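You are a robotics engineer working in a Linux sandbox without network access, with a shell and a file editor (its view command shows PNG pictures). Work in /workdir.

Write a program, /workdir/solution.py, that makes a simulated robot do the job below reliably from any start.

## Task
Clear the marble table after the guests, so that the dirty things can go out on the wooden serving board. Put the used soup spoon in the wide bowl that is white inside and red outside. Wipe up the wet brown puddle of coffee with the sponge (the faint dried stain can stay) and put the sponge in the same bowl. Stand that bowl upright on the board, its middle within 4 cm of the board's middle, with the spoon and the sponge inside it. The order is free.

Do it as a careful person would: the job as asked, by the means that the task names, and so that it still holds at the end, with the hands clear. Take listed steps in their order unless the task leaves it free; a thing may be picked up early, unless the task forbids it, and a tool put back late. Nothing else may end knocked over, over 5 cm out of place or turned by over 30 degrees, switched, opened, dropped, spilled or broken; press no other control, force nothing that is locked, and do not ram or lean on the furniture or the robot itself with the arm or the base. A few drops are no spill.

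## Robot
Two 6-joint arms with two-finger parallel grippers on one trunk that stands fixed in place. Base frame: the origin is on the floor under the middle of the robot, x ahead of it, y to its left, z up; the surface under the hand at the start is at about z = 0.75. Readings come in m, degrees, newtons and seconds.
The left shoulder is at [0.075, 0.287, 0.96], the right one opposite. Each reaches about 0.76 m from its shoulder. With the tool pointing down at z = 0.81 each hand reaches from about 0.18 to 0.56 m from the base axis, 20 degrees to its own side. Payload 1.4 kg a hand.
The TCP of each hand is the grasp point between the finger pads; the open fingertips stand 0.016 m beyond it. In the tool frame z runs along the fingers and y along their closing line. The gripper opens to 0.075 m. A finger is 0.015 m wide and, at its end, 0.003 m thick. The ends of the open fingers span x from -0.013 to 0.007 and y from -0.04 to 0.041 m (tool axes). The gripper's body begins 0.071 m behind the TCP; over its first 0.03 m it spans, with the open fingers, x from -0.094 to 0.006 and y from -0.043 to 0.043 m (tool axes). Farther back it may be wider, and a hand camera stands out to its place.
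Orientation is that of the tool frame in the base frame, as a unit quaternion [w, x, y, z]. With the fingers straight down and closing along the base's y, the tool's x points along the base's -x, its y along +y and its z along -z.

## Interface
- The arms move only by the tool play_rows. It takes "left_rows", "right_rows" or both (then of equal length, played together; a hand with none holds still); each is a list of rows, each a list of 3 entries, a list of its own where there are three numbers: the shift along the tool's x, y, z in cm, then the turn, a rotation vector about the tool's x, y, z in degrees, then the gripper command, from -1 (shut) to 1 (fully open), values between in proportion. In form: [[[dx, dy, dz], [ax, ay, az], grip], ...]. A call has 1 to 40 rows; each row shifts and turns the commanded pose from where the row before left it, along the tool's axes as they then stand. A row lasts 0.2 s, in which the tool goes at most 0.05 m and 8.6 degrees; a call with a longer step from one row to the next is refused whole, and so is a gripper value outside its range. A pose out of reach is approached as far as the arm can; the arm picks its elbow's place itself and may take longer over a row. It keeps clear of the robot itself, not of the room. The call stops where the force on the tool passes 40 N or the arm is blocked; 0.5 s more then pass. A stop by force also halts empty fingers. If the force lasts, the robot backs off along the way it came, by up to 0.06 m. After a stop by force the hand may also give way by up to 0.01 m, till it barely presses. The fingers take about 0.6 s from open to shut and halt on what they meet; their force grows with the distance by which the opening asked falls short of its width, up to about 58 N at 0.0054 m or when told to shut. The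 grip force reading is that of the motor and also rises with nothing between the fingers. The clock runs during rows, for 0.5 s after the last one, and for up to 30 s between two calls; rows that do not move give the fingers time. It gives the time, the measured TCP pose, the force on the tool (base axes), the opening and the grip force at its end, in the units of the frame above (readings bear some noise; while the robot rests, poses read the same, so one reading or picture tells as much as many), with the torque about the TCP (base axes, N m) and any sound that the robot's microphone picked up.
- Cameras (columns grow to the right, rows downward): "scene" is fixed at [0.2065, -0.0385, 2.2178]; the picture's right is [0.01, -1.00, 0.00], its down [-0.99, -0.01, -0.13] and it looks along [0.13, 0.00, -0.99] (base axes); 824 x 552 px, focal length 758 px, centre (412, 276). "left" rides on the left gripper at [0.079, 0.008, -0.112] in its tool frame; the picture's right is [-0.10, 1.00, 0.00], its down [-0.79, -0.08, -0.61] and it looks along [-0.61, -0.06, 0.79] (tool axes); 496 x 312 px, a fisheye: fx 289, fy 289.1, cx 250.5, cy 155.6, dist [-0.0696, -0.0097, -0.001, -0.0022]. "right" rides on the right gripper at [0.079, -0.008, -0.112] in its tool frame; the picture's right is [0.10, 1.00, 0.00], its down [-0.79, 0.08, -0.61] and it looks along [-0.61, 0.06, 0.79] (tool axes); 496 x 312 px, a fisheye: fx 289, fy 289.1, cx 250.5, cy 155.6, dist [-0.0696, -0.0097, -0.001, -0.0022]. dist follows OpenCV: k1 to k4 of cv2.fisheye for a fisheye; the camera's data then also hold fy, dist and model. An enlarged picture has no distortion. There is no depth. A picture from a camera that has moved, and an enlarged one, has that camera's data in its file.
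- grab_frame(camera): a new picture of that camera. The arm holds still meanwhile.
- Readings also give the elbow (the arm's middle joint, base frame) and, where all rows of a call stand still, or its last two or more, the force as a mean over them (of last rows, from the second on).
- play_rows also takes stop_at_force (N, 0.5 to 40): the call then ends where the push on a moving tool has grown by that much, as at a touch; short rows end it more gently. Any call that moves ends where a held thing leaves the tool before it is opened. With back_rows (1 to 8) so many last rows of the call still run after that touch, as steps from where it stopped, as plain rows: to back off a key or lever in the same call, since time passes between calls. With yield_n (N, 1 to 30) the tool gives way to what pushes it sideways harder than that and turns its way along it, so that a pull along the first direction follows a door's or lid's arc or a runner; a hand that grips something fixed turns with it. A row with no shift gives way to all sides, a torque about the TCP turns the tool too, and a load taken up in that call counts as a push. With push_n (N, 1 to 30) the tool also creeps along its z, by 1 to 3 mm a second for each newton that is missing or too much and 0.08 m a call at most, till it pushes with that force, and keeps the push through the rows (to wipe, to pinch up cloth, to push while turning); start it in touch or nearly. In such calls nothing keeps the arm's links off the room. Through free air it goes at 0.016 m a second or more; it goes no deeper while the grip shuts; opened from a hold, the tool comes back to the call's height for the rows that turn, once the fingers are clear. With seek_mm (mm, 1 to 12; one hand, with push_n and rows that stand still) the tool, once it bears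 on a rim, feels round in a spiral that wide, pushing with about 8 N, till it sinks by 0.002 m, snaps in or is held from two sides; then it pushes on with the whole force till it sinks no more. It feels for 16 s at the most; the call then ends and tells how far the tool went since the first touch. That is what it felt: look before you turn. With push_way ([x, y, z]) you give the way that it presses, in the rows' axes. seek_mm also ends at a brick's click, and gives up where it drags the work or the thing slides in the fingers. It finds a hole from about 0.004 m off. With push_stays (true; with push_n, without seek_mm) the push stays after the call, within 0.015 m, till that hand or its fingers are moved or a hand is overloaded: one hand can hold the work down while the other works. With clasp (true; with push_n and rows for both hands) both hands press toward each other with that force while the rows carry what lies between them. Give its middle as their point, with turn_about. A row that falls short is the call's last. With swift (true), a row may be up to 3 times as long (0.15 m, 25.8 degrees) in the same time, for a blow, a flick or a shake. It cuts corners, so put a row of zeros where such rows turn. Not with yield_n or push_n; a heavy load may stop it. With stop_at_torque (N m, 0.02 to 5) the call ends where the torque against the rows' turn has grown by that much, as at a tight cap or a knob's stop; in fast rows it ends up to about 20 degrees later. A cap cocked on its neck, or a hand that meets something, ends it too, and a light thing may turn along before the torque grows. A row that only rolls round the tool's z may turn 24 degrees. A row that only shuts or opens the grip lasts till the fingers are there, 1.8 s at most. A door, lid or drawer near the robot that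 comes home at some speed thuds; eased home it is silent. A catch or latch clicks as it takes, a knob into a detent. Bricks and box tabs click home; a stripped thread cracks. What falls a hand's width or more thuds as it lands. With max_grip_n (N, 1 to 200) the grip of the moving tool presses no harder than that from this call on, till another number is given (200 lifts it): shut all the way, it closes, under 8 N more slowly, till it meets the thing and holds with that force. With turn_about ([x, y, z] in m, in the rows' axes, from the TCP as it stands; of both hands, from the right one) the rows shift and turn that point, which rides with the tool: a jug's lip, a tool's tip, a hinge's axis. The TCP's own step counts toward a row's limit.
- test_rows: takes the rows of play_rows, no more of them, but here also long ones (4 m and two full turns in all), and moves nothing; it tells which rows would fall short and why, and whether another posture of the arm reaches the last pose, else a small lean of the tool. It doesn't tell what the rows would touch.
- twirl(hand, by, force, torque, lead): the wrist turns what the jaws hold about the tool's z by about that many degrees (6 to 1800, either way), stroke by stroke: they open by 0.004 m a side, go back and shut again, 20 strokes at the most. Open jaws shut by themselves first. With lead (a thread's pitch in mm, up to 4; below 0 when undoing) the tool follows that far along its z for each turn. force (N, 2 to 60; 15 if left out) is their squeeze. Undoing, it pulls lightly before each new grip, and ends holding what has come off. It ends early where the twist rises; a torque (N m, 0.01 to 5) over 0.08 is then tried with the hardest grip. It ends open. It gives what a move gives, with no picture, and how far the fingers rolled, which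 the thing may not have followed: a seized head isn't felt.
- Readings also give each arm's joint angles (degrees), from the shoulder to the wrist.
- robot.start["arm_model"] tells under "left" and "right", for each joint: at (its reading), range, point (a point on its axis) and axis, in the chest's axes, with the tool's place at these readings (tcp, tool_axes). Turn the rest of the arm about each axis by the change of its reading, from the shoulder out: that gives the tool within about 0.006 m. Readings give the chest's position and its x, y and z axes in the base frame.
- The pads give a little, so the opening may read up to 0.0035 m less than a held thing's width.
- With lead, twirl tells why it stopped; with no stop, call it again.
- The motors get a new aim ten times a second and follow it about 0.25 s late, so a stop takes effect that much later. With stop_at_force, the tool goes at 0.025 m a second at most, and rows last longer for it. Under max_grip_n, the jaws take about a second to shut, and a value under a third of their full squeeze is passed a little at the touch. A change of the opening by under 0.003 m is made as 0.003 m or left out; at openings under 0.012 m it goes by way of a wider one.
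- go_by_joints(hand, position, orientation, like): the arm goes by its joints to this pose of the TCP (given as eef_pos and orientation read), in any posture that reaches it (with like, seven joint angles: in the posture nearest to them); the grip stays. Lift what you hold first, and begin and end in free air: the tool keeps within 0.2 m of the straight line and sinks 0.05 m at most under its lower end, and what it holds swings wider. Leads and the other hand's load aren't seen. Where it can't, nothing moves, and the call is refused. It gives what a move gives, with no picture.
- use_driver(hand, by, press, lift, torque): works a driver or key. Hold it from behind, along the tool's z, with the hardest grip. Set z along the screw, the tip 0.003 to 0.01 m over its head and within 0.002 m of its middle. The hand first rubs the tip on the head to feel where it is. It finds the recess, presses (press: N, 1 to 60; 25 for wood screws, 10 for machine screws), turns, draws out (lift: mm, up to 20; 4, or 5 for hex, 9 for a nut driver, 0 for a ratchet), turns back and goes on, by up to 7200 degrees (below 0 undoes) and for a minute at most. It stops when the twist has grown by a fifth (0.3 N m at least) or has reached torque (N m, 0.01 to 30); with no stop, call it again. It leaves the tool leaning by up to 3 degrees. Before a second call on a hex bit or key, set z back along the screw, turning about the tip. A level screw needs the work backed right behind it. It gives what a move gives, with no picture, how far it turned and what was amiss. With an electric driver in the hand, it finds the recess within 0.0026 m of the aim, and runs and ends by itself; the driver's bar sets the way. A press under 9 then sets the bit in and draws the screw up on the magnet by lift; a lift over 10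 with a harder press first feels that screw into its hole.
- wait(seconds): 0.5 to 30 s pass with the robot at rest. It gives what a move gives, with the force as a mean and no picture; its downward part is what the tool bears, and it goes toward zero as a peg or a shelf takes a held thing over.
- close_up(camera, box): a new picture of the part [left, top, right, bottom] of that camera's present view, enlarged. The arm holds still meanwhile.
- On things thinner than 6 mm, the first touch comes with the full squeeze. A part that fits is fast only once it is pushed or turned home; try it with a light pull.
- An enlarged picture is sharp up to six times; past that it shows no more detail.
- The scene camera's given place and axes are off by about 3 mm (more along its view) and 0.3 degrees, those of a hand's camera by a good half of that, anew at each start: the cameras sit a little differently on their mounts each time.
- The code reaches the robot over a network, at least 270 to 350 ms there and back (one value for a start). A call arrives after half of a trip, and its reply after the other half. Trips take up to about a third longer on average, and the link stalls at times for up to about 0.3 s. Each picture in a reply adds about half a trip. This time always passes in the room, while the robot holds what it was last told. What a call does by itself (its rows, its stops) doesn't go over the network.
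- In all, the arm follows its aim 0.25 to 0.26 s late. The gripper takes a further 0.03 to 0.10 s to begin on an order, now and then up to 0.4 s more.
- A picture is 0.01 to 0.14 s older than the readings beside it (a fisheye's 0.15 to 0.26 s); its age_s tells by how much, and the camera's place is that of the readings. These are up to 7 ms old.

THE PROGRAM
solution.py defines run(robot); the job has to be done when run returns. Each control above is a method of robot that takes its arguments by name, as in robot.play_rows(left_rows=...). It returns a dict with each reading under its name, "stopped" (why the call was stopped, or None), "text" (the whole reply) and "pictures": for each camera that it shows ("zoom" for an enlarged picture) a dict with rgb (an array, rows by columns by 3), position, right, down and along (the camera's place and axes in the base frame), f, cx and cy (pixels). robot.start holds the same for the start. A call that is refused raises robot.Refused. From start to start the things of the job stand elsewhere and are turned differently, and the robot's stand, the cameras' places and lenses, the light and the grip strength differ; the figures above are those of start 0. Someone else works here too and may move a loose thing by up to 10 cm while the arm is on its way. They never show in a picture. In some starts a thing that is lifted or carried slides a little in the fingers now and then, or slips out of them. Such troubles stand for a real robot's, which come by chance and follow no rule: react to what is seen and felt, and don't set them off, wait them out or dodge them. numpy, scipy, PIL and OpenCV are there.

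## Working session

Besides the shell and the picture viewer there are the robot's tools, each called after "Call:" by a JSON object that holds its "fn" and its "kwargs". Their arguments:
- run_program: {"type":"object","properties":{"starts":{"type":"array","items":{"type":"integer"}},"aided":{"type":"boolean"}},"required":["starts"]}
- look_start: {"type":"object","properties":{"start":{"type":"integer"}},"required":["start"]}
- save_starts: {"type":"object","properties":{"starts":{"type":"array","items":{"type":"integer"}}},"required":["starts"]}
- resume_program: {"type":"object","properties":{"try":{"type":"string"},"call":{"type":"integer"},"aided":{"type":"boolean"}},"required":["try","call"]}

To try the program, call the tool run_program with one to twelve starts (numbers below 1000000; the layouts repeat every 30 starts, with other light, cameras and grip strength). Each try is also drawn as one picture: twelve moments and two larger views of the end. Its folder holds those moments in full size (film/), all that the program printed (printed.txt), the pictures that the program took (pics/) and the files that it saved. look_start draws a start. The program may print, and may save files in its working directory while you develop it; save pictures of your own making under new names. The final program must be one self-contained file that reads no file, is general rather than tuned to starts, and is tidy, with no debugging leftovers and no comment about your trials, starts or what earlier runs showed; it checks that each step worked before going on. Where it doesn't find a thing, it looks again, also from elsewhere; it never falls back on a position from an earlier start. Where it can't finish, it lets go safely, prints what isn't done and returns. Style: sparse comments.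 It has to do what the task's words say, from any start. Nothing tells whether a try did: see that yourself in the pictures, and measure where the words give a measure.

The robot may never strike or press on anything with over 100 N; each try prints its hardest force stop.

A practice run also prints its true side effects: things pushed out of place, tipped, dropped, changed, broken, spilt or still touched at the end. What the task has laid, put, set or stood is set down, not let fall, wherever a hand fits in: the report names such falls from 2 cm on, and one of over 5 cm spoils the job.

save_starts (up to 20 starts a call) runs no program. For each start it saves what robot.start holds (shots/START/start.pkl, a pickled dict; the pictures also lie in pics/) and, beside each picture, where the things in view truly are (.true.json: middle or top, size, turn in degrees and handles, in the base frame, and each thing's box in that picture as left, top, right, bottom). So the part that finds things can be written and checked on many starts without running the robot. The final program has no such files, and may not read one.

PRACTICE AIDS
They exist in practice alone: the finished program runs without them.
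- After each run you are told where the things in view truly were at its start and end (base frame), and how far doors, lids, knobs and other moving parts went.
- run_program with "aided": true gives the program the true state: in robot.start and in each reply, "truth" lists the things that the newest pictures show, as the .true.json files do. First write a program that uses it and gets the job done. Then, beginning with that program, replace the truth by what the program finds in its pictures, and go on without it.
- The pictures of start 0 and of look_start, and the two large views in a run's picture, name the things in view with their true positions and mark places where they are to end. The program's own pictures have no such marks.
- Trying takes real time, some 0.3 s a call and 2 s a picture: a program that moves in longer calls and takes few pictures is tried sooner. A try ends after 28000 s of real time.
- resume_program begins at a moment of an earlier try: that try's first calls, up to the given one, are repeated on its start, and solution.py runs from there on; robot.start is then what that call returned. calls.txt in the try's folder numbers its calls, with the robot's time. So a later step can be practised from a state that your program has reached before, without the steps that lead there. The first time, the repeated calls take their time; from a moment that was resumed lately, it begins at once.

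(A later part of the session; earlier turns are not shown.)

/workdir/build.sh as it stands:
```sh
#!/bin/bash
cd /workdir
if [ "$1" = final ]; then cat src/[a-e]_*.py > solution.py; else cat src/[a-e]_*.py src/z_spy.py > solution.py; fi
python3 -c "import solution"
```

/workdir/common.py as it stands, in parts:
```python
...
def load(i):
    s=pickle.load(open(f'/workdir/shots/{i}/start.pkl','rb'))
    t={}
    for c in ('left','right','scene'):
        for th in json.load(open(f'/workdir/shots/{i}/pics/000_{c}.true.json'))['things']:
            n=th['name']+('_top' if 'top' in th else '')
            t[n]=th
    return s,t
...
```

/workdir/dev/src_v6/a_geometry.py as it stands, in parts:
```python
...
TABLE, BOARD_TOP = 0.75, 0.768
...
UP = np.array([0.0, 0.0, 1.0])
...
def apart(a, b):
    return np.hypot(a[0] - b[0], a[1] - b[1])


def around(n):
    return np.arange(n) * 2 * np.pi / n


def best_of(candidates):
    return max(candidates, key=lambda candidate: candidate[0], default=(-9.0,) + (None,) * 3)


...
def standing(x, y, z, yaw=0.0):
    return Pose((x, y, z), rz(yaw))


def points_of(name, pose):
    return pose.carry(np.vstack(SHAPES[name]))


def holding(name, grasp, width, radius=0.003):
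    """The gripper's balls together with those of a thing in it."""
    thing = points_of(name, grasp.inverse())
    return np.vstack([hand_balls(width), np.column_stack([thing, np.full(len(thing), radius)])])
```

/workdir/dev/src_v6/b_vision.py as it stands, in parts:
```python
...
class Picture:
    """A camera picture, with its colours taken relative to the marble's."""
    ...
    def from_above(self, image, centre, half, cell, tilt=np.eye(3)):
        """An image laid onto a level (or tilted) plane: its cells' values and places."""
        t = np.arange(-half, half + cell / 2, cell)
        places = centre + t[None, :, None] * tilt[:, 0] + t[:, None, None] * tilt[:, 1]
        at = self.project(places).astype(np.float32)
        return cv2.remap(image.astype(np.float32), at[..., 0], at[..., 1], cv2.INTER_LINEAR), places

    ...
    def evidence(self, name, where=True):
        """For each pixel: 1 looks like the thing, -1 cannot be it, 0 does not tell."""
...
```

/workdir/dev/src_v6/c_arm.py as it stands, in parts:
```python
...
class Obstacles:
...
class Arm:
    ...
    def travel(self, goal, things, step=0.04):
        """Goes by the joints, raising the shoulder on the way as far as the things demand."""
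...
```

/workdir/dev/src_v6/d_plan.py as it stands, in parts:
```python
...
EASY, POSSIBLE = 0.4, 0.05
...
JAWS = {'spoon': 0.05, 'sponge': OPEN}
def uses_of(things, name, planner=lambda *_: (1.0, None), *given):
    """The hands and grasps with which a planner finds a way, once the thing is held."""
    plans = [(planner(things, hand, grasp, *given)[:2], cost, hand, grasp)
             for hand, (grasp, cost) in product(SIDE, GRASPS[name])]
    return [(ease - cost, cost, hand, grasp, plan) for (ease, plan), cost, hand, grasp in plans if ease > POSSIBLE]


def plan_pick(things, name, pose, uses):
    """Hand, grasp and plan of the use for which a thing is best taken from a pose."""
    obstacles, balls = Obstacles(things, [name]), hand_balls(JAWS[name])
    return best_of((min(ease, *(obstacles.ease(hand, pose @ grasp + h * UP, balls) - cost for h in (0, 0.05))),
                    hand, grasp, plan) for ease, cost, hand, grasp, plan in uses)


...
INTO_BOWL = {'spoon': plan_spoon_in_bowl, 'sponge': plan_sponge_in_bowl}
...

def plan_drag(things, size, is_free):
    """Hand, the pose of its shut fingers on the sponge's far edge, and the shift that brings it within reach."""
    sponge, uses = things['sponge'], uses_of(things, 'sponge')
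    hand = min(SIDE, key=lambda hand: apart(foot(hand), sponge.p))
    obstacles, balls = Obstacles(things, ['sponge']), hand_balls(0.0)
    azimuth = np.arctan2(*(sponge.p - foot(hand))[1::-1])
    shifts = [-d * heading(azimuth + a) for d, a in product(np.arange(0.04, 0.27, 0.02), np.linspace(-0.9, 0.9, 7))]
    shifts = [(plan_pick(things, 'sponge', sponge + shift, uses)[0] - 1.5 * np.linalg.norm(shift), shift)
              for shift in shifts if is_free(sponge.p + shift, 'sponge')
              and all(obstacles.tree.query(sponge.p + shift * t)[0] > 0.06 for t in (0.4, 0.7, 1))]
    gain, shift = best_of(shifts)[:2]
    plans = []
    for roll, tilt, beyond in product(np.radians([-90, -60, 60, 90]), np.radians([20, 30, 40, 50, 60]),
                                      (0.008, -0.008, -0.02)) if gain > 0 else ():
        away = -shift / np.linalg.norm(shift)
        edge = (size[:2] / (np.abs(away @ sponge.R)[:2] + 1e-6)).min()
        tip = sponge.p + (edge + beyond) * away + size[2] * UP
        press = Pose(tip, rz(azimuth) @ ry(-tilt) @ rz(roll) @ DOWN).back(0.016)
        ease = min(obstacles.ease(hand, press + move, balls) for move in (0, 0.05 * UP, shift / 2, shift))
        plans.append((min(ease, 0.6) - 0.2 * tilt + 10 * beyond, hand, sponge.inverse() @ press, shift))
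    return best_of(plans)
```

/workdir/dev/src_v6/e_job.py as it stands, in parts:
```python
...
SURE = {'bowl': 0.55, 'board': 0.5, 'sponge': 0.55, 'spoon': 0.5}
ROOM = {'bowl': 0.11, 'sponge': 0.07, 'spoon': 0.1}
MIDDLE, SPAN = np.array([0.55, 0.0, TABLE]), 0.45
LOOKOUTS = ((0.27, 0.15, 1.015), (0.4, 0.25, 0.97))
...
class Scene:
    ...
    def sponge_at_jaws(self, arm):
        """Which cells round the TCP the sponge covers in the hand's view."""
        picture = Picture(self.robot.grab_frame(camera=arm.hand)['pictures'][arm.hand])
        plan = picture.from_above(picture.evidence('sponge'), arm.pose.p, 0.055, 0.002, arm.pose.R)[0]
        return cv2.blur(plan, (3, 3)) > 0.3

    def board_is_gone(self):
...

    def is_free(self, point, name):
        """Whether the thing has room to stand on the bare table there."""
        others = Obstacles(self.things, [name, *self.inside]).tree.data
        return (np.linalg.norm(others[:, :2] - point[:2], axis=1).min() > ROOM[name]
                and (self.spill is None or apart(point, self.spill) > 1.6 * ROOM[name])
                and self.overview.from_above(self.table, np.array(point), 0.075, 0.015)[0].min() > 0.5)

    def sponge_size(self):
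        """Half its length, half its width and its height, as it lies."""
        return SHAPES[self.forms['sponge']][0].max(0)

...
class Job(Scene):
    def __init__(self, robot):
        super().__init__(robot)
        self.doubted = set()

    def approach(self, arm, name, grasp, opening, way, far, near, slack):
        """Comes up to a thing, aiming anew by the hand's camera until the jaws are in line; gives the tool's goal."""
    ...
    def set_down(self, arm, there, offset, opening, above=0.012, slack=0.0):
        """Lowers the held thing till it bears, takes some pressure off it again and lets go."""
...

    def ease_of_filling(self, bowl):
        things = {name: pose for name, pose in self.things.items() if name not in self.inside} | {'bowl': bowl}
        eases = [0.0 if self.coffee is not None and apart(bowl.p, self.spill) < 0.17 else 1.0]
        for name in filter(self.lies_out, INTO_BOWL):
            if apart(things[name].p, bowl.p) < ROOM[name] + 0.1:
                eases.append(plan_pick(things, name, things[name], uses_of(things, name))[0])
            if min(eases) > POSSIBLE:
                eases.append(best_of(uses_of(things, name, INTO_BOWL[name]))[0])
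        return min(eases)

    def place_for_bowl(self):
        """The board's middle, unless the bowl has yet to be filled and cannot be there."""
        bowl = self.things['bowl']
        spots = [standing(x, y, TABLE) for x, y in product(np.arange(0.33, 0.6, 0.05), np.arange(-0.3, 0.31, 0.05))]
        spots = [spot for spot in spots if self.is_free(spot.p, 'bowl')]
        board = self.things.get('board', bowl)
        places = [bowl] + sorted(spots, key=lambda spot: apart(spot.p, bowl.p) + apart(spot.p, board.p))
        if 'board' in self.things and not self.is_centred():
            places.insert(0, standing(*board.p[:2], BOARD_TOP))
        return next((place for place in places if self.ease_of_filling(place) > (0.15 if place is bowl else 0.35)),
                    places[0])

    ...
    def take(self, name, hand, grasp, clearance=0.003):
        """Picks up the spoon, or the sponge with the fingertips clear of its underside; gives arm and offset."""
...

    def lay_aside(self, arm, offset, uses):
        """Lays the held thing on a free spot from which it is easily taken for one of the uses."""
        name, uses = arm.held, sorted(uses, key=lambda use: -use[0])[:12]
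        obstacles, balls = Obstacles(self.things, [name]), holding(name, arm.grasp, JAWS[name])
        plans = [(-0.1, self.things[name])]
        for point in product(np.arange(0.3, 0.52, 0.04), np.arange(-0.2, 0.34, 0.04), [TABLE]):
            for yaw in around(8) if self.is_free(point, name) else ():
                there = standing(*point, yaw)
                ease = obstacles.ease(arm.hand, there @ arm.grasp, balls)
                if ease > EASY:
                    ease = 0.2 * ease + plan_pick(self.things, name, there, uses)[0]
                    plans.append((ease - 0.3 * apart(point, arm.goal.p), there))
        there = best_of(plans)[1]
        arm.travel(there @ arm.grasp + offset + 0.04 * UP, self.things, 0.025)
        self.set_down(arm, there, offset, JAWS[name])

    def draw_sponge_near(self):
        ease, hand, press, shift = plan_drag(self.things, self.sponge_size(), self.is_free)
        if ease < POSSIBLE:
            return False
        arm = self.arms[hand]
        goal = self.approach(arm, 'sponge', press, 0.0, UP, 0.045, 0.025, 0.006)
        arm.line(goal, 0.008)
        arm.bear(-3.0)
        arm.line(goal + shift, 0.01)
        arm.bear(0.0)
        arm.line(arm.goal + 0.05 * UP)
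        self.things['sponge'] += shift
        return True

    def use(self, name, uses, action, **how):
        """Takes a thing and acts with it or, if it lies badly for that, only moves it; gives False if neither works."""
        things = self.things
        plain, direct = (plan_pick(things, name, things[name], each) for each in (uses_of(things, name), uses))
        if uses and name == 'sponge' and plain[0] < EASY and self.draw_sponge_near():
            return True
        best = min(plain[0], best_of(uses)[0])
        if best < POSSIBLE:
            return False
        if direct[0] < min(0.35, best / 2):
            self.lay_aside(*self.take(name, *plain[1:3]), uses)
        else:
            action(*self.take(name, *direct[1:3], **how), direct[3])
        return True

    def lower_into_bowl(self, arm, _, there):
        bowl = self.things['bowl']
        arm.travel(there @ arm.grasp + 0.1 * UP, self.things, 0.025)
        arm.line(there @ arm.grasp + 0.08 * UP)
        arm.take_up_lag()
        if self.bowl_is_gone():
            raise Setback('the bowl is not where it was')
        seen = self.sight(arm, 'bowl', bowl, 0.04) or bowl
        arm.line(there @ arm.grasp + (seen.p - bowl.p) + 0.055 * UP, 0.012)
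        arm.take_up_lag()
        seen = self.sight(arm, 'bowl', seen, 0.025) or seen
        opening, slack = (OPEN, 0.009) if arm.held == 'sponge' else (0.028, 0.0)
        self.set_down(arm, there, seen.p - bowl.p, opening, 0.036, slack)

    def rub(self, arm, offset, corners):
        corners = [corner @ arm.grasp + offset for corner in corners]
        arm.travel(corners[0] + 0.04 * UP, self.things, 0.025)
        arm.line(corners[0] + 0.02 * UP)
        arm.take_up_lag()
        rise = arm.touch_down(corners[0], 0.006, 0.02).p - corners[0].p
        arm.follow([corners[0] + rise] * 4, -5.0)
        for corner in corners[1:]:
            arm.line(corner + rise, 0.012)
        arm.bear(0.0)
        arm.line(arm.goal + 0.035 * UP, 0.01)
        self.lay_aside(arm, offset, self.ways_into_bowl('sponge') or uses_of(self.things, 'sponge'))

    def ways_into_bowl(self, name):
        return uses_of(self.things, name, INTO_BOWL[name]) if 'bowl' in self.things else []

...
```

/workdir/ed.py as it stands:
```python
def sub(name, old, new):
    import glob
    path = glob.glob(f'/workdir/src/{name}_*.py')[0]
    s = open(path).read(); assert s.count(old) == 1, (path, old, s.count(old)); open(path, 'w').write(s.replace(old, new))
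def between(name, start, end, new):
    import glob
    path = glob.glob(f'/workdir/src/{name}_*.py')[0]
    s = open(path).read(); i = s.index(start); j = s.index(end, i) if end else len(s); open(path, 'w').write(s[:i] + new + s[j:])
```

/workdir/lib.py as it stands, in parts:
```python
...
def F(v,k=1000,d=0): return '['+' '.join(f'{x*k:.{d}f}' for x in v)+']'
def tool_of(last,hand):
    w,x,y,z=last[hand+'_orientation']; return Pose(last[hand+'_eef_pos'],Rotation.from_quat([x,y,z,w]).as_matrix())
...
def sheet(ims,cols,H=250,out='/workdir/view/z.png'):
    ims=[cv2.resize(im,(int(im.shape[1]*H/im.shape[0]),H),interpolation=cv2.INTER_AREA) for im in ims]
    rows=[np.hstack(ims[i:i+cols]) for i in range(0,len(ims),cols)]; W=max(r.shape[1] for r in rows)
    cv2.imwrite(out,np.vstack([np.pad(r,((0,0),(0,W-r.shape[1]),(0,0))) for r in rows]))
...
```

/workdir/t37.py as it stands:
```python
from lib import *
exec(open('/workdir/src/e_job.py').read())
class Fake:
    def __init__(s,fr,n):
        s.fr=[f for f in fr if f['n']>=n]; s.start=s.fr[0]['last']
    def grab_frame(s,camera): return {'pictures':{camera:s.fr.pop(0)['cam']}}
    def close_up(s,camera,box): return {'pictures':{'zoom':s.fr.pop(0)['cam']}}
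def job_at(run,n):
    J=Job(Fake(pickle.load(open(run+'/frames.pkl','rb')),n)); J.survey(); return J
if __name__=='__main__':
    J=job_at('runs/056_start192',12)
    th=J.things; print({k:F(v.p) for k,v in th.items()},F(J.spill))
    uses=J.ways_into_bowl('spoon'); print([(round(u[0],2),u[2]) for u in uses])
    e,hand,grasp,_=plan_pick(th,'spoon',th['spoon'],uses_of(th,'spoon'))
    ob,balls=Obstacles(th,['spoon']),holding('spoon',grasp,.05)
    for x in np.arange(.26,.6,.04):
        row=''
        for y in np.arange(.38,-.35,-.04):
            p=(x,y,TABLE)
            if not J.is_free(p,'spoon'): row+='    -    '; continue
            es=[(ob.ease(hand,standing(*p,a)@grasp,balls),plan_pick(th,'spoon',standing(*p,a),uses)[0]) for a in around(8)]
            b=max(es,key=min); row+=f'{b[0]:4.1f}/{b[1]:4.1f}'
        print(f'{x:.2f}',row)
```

View /workdir/view/z.png

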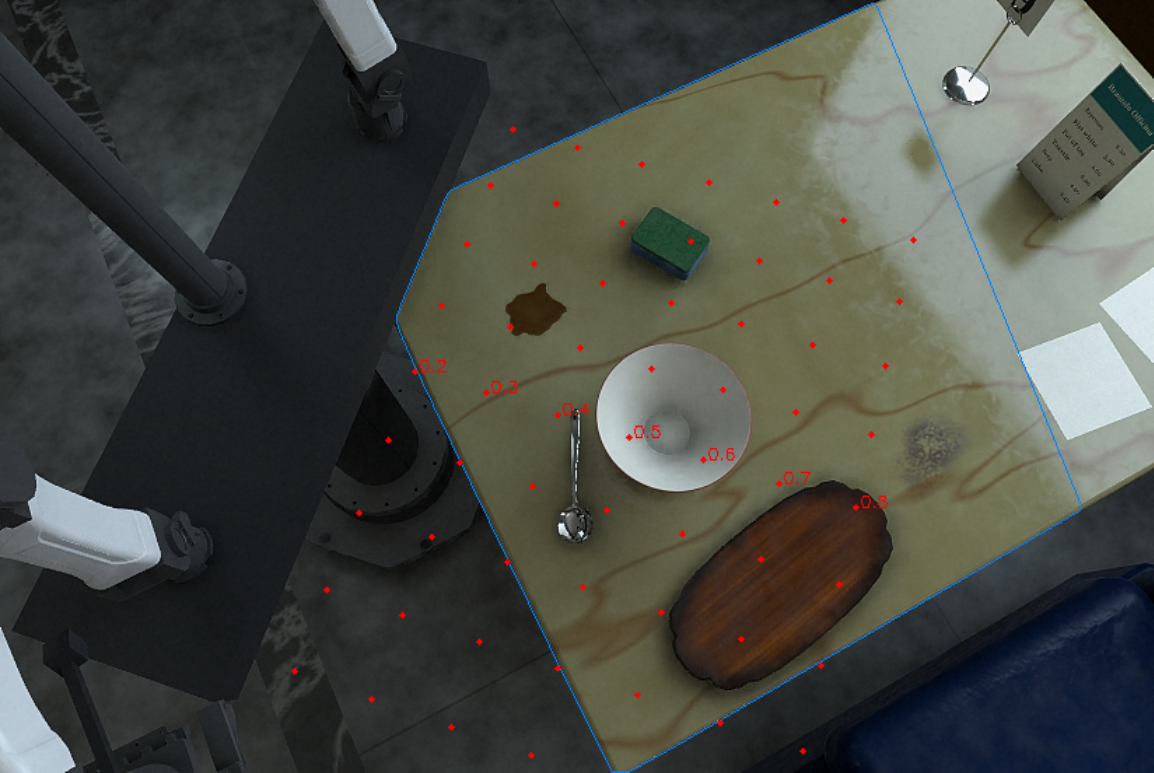

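```bash
cd /workdir && python3 - <<'E'
from ed import *
sub('e', "ROOM = {'bowl': 0.11, 'sponge': 0.07, 'spoon': 0.1}\n", "")
between('e', "    def is_free(self, point, name):", "    def sponge_size", '''    def room_for(self, name):
        """Gives a function that rates, as an ease, how freely the thing would stand on the bare table in a pose."""
        marble, places = self.overview.from_above(self.table, MIDDLE, SPAN, 0.01)
        taken = [places[marble < 0.5], Obstacles(self.things, [name, *self.inside]).tree.data]
        tree = cKDTree(np.vstack(taken + ([] if self.coffee is None else [self.coffee]))[:, :2])
        return lambda pose: min((tree.query(points_of(name, pose)[:, :2])[0].min() - 0.015) / 0.04, 1.0)

''')
sub('e', "        self.doubted = set()\n", "        self.doubted, self.stuck = set(), set()\n")
between('e', "    def ease_of_filling(self, bowl):", "        board = self.things.get('board', bowl)", '''    def ease_of_filling(self, bowl):
        things = {name: pose for name, pose in self.things.items() if name not in self.inside} | {'bowl': bowl}
        eases = [0.0 if self.coffee is not None and apart(bowl.p, self.spill) < 0.17 else 1.0]
        for name in filter(self.lies_out, INTO_BOWL):
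            if apart(things[name].p, bowl.p) < {'sponge': 0.17, 'spoon': 0.2}[name]:
                eases.append(plan_pick(things, name, things[name], uses_of(things, name))[0])
            if min(eases) > POSSIBLE:
                uses = uses_of(things, name, INTO_BOWL[name])
                eases.append((plan_pick(things, name, things[name], uses) if name in self.stuck else best_of(uses))[0])
        return min(eases)

    def place_for_bowl(self):
        """The board's middle, unless the bowl has yet to be filled and cannot be there."""
        bowl, room = self.things['bowl'], self.room_for('bowl')
        spots = [standing(x, y, TABLE) for x, y in product(np.arange(0.33, 0.6, 0.05), np.arange(-0.3, 0.31, 0.05))]
        spots = [spot for spot in spots if room(spot) > 0]
''')
between('e', "    def lay_aside(self, arm, offset, uses):", "        if ease < POSSIBLE:\n            return False\n        arm = self.arms[hand]\n        goal = self.approach(arm, 'sponge', press", '''    def spot_for(self, name, hand, grasp, uses):
        """The free spot on which a hand best lays a thing, for it to be taken anew for one of the uses."""
        uses, room = sorted(uses, key=lambda use: -use[0])[:12], self.room_for(name)
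        obstacles, balls = Obstacles(self.things, [name]), holding(name, grasp, JAWS[name])
        plans = []
        for x, y, yaw in product(np.arange(0.29, 0.52, 0.03), np.arange(-0.21, 0.34, 0.03), around(12)):
            there = standing(x, y, TABLE, yaw)
            if (ease := room(there)) > EASY and (ease := min(ease, obstacles.ease(hand, there @ grasp, balls))) > EASY:
                retake = plan_pick(self.things, name, there, uses)[0]
                if retake > POSSIBLE:
                    plans.append((retake + 0.3 * (ease - 1 - apart(there.p, self.things[name].p)), there))
        return best_of(plans)[:2]

    def lay_aside(self, arm, offset, there):
        arm.travel(there @ arm.grasp + offset + 0.04 * UP, self.things, 0.025)
        self.set_down(arm, there, offset, JAWS[arm.held])

    def draw_sponge_near(self):
        ease, hand, press, shift = plan_drag(self.things, self.sponge_size(), self.room_for('sponge'))
''')
between('e', "        best = min(plain[0], best_of(uses)[0])", "    def lower_into_bowl", '''        best = min(plain[0], best_of(uses)[0])
        if best > POSSIBLE and direct[0] < min(0.35, best / 2):
            ease, there = self.spot_for(name, *plain[1:3], uses)
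            if there and (direct[0] < POSSIBLE or ease > direct[0]):
                self.lay_aside(*self.take(name, *plain[1:3]), there)
                return True
        if direct[0] > POSSIBLE:
            action(*self.take(name, *direct[1:3], **how), direct[3])
            return True
        # Marking it as stuck is worth another round, in which the bowl may be moved to suit it.
        news = name not in self.stuck
        self.stuck.add(name)
        return news

''')
sub('e', """        self.lay_aside(arm, offset, self.ways_into_bowl('sponge') or uses_of(self.things, 'sponge'))
""", """        uses = self.ways_into_bowl('sponge') or uses_of(self.things, 'sponge')
        self.lay_aside(arm, offset, self.spot_for('sponge', arm.hand, arm.grasp, uses)[1] or self.things['sponge'])
""")
sub('d', "def plan_drag(things, size, is_free):", "def plan_drag(things, size, room):")
sub('d', "for shift in shifts if is_free(sponge.p + shift, 'sponge')", "for shift in shifts if room(sponge + shift) > EASY")
E
cat > t38.py <<'E'
from t37 import *
J=job_at('runs/056_start192',12)
th=J.things; print({k:F(v.p) for k,v in th.items()},F(J.spill))
uses=J.ways_into_bowl('spoon')
plain=plan_pick(th,'spoon',th['spoon'],uses_of(th,'spoon')); print(plain[:2])
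t=time.time(); e,there=J.spot_for('spoon',*plain[1:3],uses); print(e,there and (F(there.p),np.degrees(there.yaw)),time.time()-t)
J.stuck.add('spoon'); t=time.time(); p=J.place_for_bowl(); print(F(p.p),J.ease_of_filling(p),time.time()-t)
J.coffee=None; t=time.time(); p=J.place_for_bowl(); print(F(p.p),J.ease_of_filling(p),time.time()-t)
t=time.time(); e,there=J.spot_for('spoon',*plain[1:3],uses); print(e,there and (F(there.p),np.degrees(there.yaw)),time.time()-t)
E
python3 t38.py; cat t33.py; python3 --version
```

```text
{'bowl': '[544 20 750]', 'board': '[727 -121 750]', 'sponge': '[473 281 750]', 'spoon': '[446 -68 750]'} [323 132 750]
(np.float64(0.49247046721051135), 'right')
0.4797072152209829 ('[380 -30 750]', np.float64(-59.99999999999999)) 0.18452119827270508
[580 100 750] 0.6190628537626348 2.7075164318084717
[580 100 750] 0.6190628537626348 2.7536749839782715
0.5409739303447673 ('[350 0 750]', np.float64(119.99999999999999)) 0.28584957122802734
from lib import *
from common import load
import sys
def things_of(i):
    s,T=load(i)
    g=lambda n:[v for k,v in T.items() if n in k and 'centre' in v][0]
    b=[v for k,v in T.items() if 'board' in k][0]; bp=b.get('top') or b['centre']
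    sp=g('spoon'); sg=g('sponge')
    k=np.array(sg['corners'])[:,:2]; d=max((k[1]-k[0],k[2]-k[1]),key=np.linalg.norm); y=np.arctan2(d[1],d[0])
    th={'bowl':standing(*g('bowl')['centre'][:2],TABLE),'board':standing(*bp[:2],TABLE,np.radians(b['yaw'])),'spoon':standing(*sp['centre'][:2],TABLE,np.radians(sp['yaw'])),'sponge':standing(*sg['centre'][:2],TABLE,y)}
    return th,T
if __name__=='__main__':
  for i in range(20):
    out=[]
    for lim in (88,84):
        Q_MAX[3]=np.radians(lim)
        th,T=things_of(i)
        e,h,gr,there=plan_bowl(th,set(),np.r_[th['board'].p[:2],BOARD_TOP])
        q=lambda h,p:np.degrees(posture(h,p)[0][3])
        s=f'bowl {e:.2f} q{q(h,th["bowl"]@gr):.0f},{q(h,there@gr+.05*UP):.0f}' if h else 'bowl none'
        if i!=12: th['bowl']=there
        for n in ('spoon','sponge'):
            u=uses_of(th,n,INTO_BOWL[n]); e,h,gr,there=plan_pick(th,n,th[n],u)
            pl=plan_pick(th,n,th[n],uses_of(th,n))[0]
            s+=f' {n} {e:5.2f}/{pl:5.2f}/{best_of(u)[0]:5.2f}'+(f' q{q(h,th[n]@gr+.05*UP):.0f},{q(h,there@gr+.08*UP):.0f}' if h else '')
        out.append(s)
    print(i,' | '.join(out),flush=True)
Python 3.13.15
```

```bash
cd /workdir && python3 - <<'E'
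from ed import *
between('e', "        best = min(plain[0], best_of(uses)[0])", "    def lower_into_bowl", '''        best = min(plain[0], best_of(uses)[0])
        if best < POSSIBLE:
            return False
        ease, there = self.spot_for(name, *plain[1:3], uses) if direct[0] < min(0.35, best / 2) else (0, None)
        if there and (direct[0] < POSSIBLE or ease > direct[0]):
            self.lay_aside(*self.take(name, *plain[1:3]), there)
        elif direct[0] > POSSIBLE:
            action(*self.take(name, *direct[1:3], **how), direct[3])
        elif name in self.stuck:
            return False
        else:
            self.stuck.add(name)
        return True

''')
sub('e', '''    def ease_of_filling(self, bowl):
''', '''    def ease_of_filling(self, bowl):
        """A thing that is stuck, with no spot to change the grasp on, has to go straight into the bowl."""
''')
E
grep -n "foam" runs/0{47,48,49,5[0-6]}_start*/printed.txt | awk 'NR%2==0' | sed 's/.printed.txt//' | awk '{print $1,$3,$5,$7}' | column -c 200 | head -70
```

```text
bash: column: command not found
```

```bash
cd /workdir && cat > t39.py <<'E'
from lib import *
import os
pairs=[]
for run in sorted(glob.glob('runs/0[4-9]*')):
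    if int(run[5:8])<47 or not os.path.exists(run+'/frames.pkl'): continue
    fr=[f for f in pickle.load(open(run+'/frames.pkl','rb')) if f['who'][0]=='sponge_at_jaws']
    for a,b in zip(fr[::2],fr[1::2]):
        hand='left' if np.linalg.norm(a['cam']['position']-a['last']['left_eef_pos'])<np.linalg.norm(a['cam']['position']-a['last']['right_eef_pos']) else 'right'
        pairs.append((run[5:],a['n'],hand,[(f['cam'],tool_of(f['last'],hand).p,tool_of(f['last'],hand).R) for f in (a,b)],b['truth'].get('sponge',{}).get('centre')))
pickle.dump(pairs,open('cling.pkl','wb')); print(len(pairs))
E
python3 t39.py; cat > t40.py <<'E'
from lib import *
pairs=pickle.load(open('cling.pkl','rb'))
ims=[]
for run,n,hand,vs,c in pairs:
    ms=[]
    for cam,p,R in vs:
        P=Picture(cam); ms.append(cv2.blur(P.from_above(P.evidence('sponge'),p,0.055,0.002,R)[0],(3,3))>0.3)
    ms=np.array(ms); out=[]
    for k in (0,20,24,28):
        m=ms[:,:,k:]; out.append(f'{m.all(0).sum():4d}/{m.all(0).sum()/max(m.any(0).sum(),1):.2f}')
    d=None if c is None else np.linalg.norm(np.array(c)-vs[1][1])
    print(run,n,*out,d and round(d,3))
    im=np.dstack([ms[0]*255,ms[1]*255,ms[1]*0]).astype(np.uint8); im=cv2.resize(im,(112,112),interpolation=0); cv2.putText(im,f'{run[-3:]}:{n}',(0,10),0,.4,(0,0,255)); ims.append(np.pad(im,((1,1),(1,1),(0,0)),constant_values=255))
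sheet(ims,11,114)
E
python3 t40.py
```

```text
0Traceback (most recent call last):
  File "/workdir/t40.py", line 14, in <module>
    sheet(ims,11,114)
    ~~~~~^^^^^^^^^^^^
  File "/workdir/lib.py", line 17, in sheet
    rows=[np.hstack(ims[i:i+cols]) for i in range(0,len(ims),cols)]; W=max(r.shape[1] for r in rows)
                                                                       ~~~^^^^^^^^^^^^^^^^^^^^^^^^^^
ValueError: max() iterable argument is empty
```

View /workdir/view/z.png

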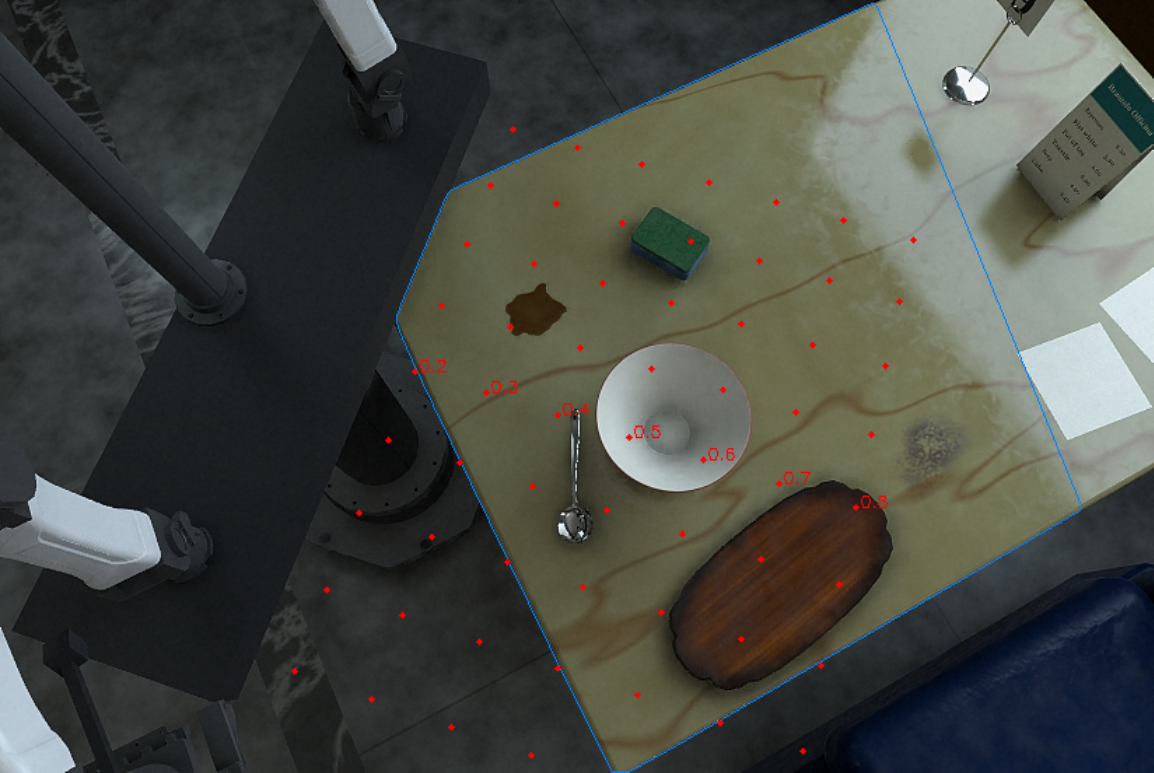

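```bash
cd /workdir && sed -i "s/f\['who'\]\[0\]=='sponge_at_jaws'/'leave_sponge' in f['who']/" t39.py && python3 t39.py && python3 t40.py
```

```text
67
047_start129 118  437/0.56  437/0.56  437/0.56  437/0.56 0.054
047_start129 123    0/0.00    0/0.00    0/0.00    0/0.00 0.76
047_start129 162  702/0.69  702/0.78  702/0.88  618/0.89 0.057
047_start132 76  840/0.51  788/0.73  692/0.73  596/0.73 0.049
047_start132 81  598/0.34  598/0.53  587/0.60  506/0.60 0.007
047_start132 123  708/0.76  708/0.81  690/0.89  605/0.89 0.063
047_start132 161    0/0.00    0/0.00    0/0.00    0/0.00 0.031
047_start132 166    0/0.00    0/0.00    0/0.00    0/0.00 0.018
047_start132 226  320/0.34  303/0.34  292/0.36  291/0.39 0.056
047_start133 111  351/0.49  351/0.49  351/0.49  351/0.49 0.052
047_start133 116  358/0.23  358/0.33  358/0.37  358/0.42 0.014
047_start133 157  621/0.73  621/0.73  621/0.82  586/0.89 0.071
047_start133 197  879/0.47  853/0.71  755/0.72  655/0.72 0.044
047_start134 99  343/0.50  343/0.50  343/0.50  343/0.50 0.046
047_start134 104    0/0.00    0/0.00    0/0.00    0/0.00 0.867
047_start134 144  552/0.72  552/0.72  552/0.72  552/0.81 0.07
047_start135 114  272/0.39  272/0.39  272/0.39  272/0.39 0.046
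047_start135 119    0/0.00    0/0.00    0/0.00    0/0.00 0.76
047_start135 158  384/0.59  380/0.61  380/0.64  380/0.64 0.071
047_start136 112  662/0.50  662/0.60  662/0.67  601/0.69 0.049
047_start136 117    0/0.00    0/0.00    0/0.00    0/0.00 0.787
047_start136 163  457/0.64  452/0.68  452/0.73  452/0.74 0.067
047_start137 126   91/0.09   91/0.10   91/0.10   91/0.11 0.041
047_start137 131    0/0.00    0/0.00    0/0.00    0/0.00 0.718
047_start137 170  614/0.66  614/0.74  614/0.80  591/0.87 0.07
047_start138 100  709/0.46  709/0.61  688/0.67  597/0.66 0.046
047_start138 105    0/0.00    0/0.00    0/0.00    0/0.00 0.791
047_start138 145  456/0.68  456/0.68  456/0.68  456/0.70 0.077
047_start139 118  729/0.49  729/0.63  687/0.67  596/0.67 0.045
047_start139 123    0/0.00    0/0.00    0/0.00    0/0.00 0.679
047_start139 166  624/0.65  624/0.72  624/0.81  597/0.88 0.069
047_start158 124  384/0.58  384/0.59  384/0.59  384/0.59 0.054
047_start158 129    0/0.00    0/0.00    0/0.00    0/0.00 0.781
047_start158 170  583/0.74  583/0.74  583/0.76  583/0.86 0.06
047_start159 138  456/0.51  456/0.51  456/0.51  456/0.51 0.054
047_start159 143    0/0.00    0/0.00    0/0.00    0/0.00 0.75
047_start159 185  643/0.73  643/0.73  643/0.81  597/0.86 0.065
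047_start160 99  325/0.39  325/0.39  325/0.39  325/0.40 0.043
047_start160 104    0/0.00    0/0.00    0/0.00    0/0.00 0.553
047_start160 146  403/0.74  403/0.74  403/0.74  403/0.74 0.068
047_start160 185  853/0.48  791/0.70  695/0.70  599/0.70 0.046
056_start150 117  352/0.55  319/0.54  319/0.54  319/0.54 0.063
056_start150 161  449/0.53  449/0.53  449/0.53  442/0.54 0.057
056_start151 124  348/0.54  308/0.54  308/0.54  308/0.54 0.056
056_start151 164  682/0.54  544/0.56  534/0.58  471/0.58 0.057
056_start152 131  356/0.55  356/0.55  356/0.55  356/0.55 0.059
056_start152 175  518/0.55  518/0.55  518/0.56  482/0.59 0.062
056_start153 107  362/0.58  277/0.54  277/0.54  277/0.54 0.059
056_start153 149  510/0.53  510/0.54  493/0.56  442/0.56 0.062
056_start154 118  346/0.54  346/0.54  346/0.54  346/0.54 0.065
056_start154 163  503/0.54  503/0.54  503/0.54  450/0.55 0.054
056_start155 109  354/0.56  330/0.55  330/0.55  330/0.55 0.063
056_start155 157  244/0.46  244/0.46  244/0.48  244/0.48 0.078
056_start156 115  456/0.54  456/0.54  456/0.54  453/0.56 0.063
056_start156 154  313/0.53  313/0.53  313/0.53  313/0.53 0.07
056_start157 133  450/0.59  450/0.59  450/0.59  450/0.59 0.065
056_start157 177  484/0.55  484/0.55  484/0.55  472/0.58 0.059
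056_start161 116  346/0.55  346/0.55  346/0.55  346/0.55 0.06
056_start161 160  448/0.54  448/0.54  448/0.54  441/0.55 0.061
056_start162 80  564/0.51  564/0.54  507/0.54  443/0.54 0.06
056_start162 123  439/0.58  439/0.58  439/0.58  439/0.58 0.055
056_start163 133  309/0.54  283/0.55  283/0.55  283/0.55 0.067
056_start163 174  525/0.55  525/0.55  515/0.56  452/0.56 0.063
056_start163 217  572/0.54  572/0.56  529/0.57  463/0.56 0.057
056_start192 196  403/0.59  377/0.58  377/0.58  377/0.58 0.061
056_start192 238  879/0.72  369/0.56  321/0.55  321/0.55 0.065
056_start192 245  871/0.71  357/0.53  302/0.50  302/0.50 0.066
```

View /workdir/view/z.png

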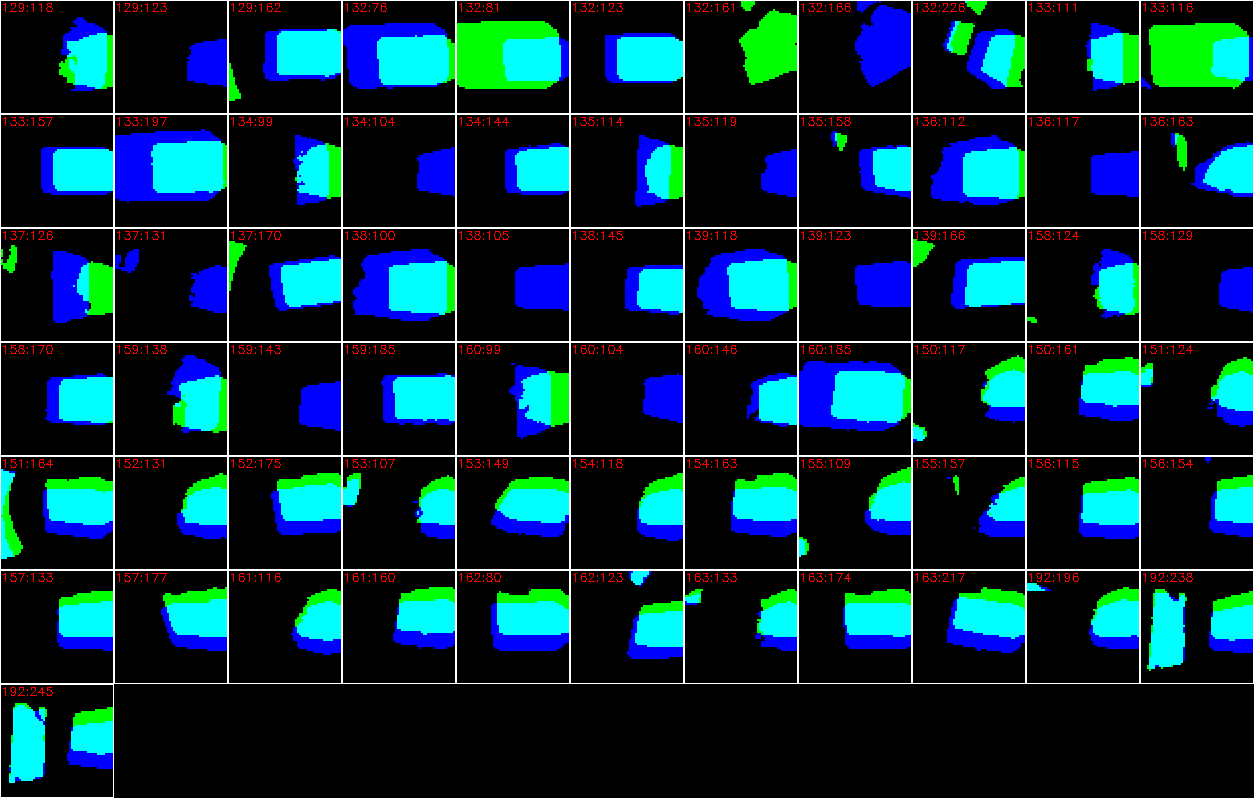

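```bash
cd /workdir && python3 - <<'E'
from ed import *
sub('e', '''        """Which cells round the TCP the sponge covers in the hand's view."""
''', '''        """Which cells on the camera's side of the TCP the sponge covers; farther out, the room shows."""
''')
sub('e', "        return cv2.blur(plan, (3, 3)) > 0.3\n", "        return cv2.blur(plan, (3, 3))[:, 24:] > 0.3\n")
E
./build.sh && awk 'length>120{print FILENAME": "FNR}' src/[a-e]*.py; cp -r src dev/src_v7
```

```text
(no output)
```

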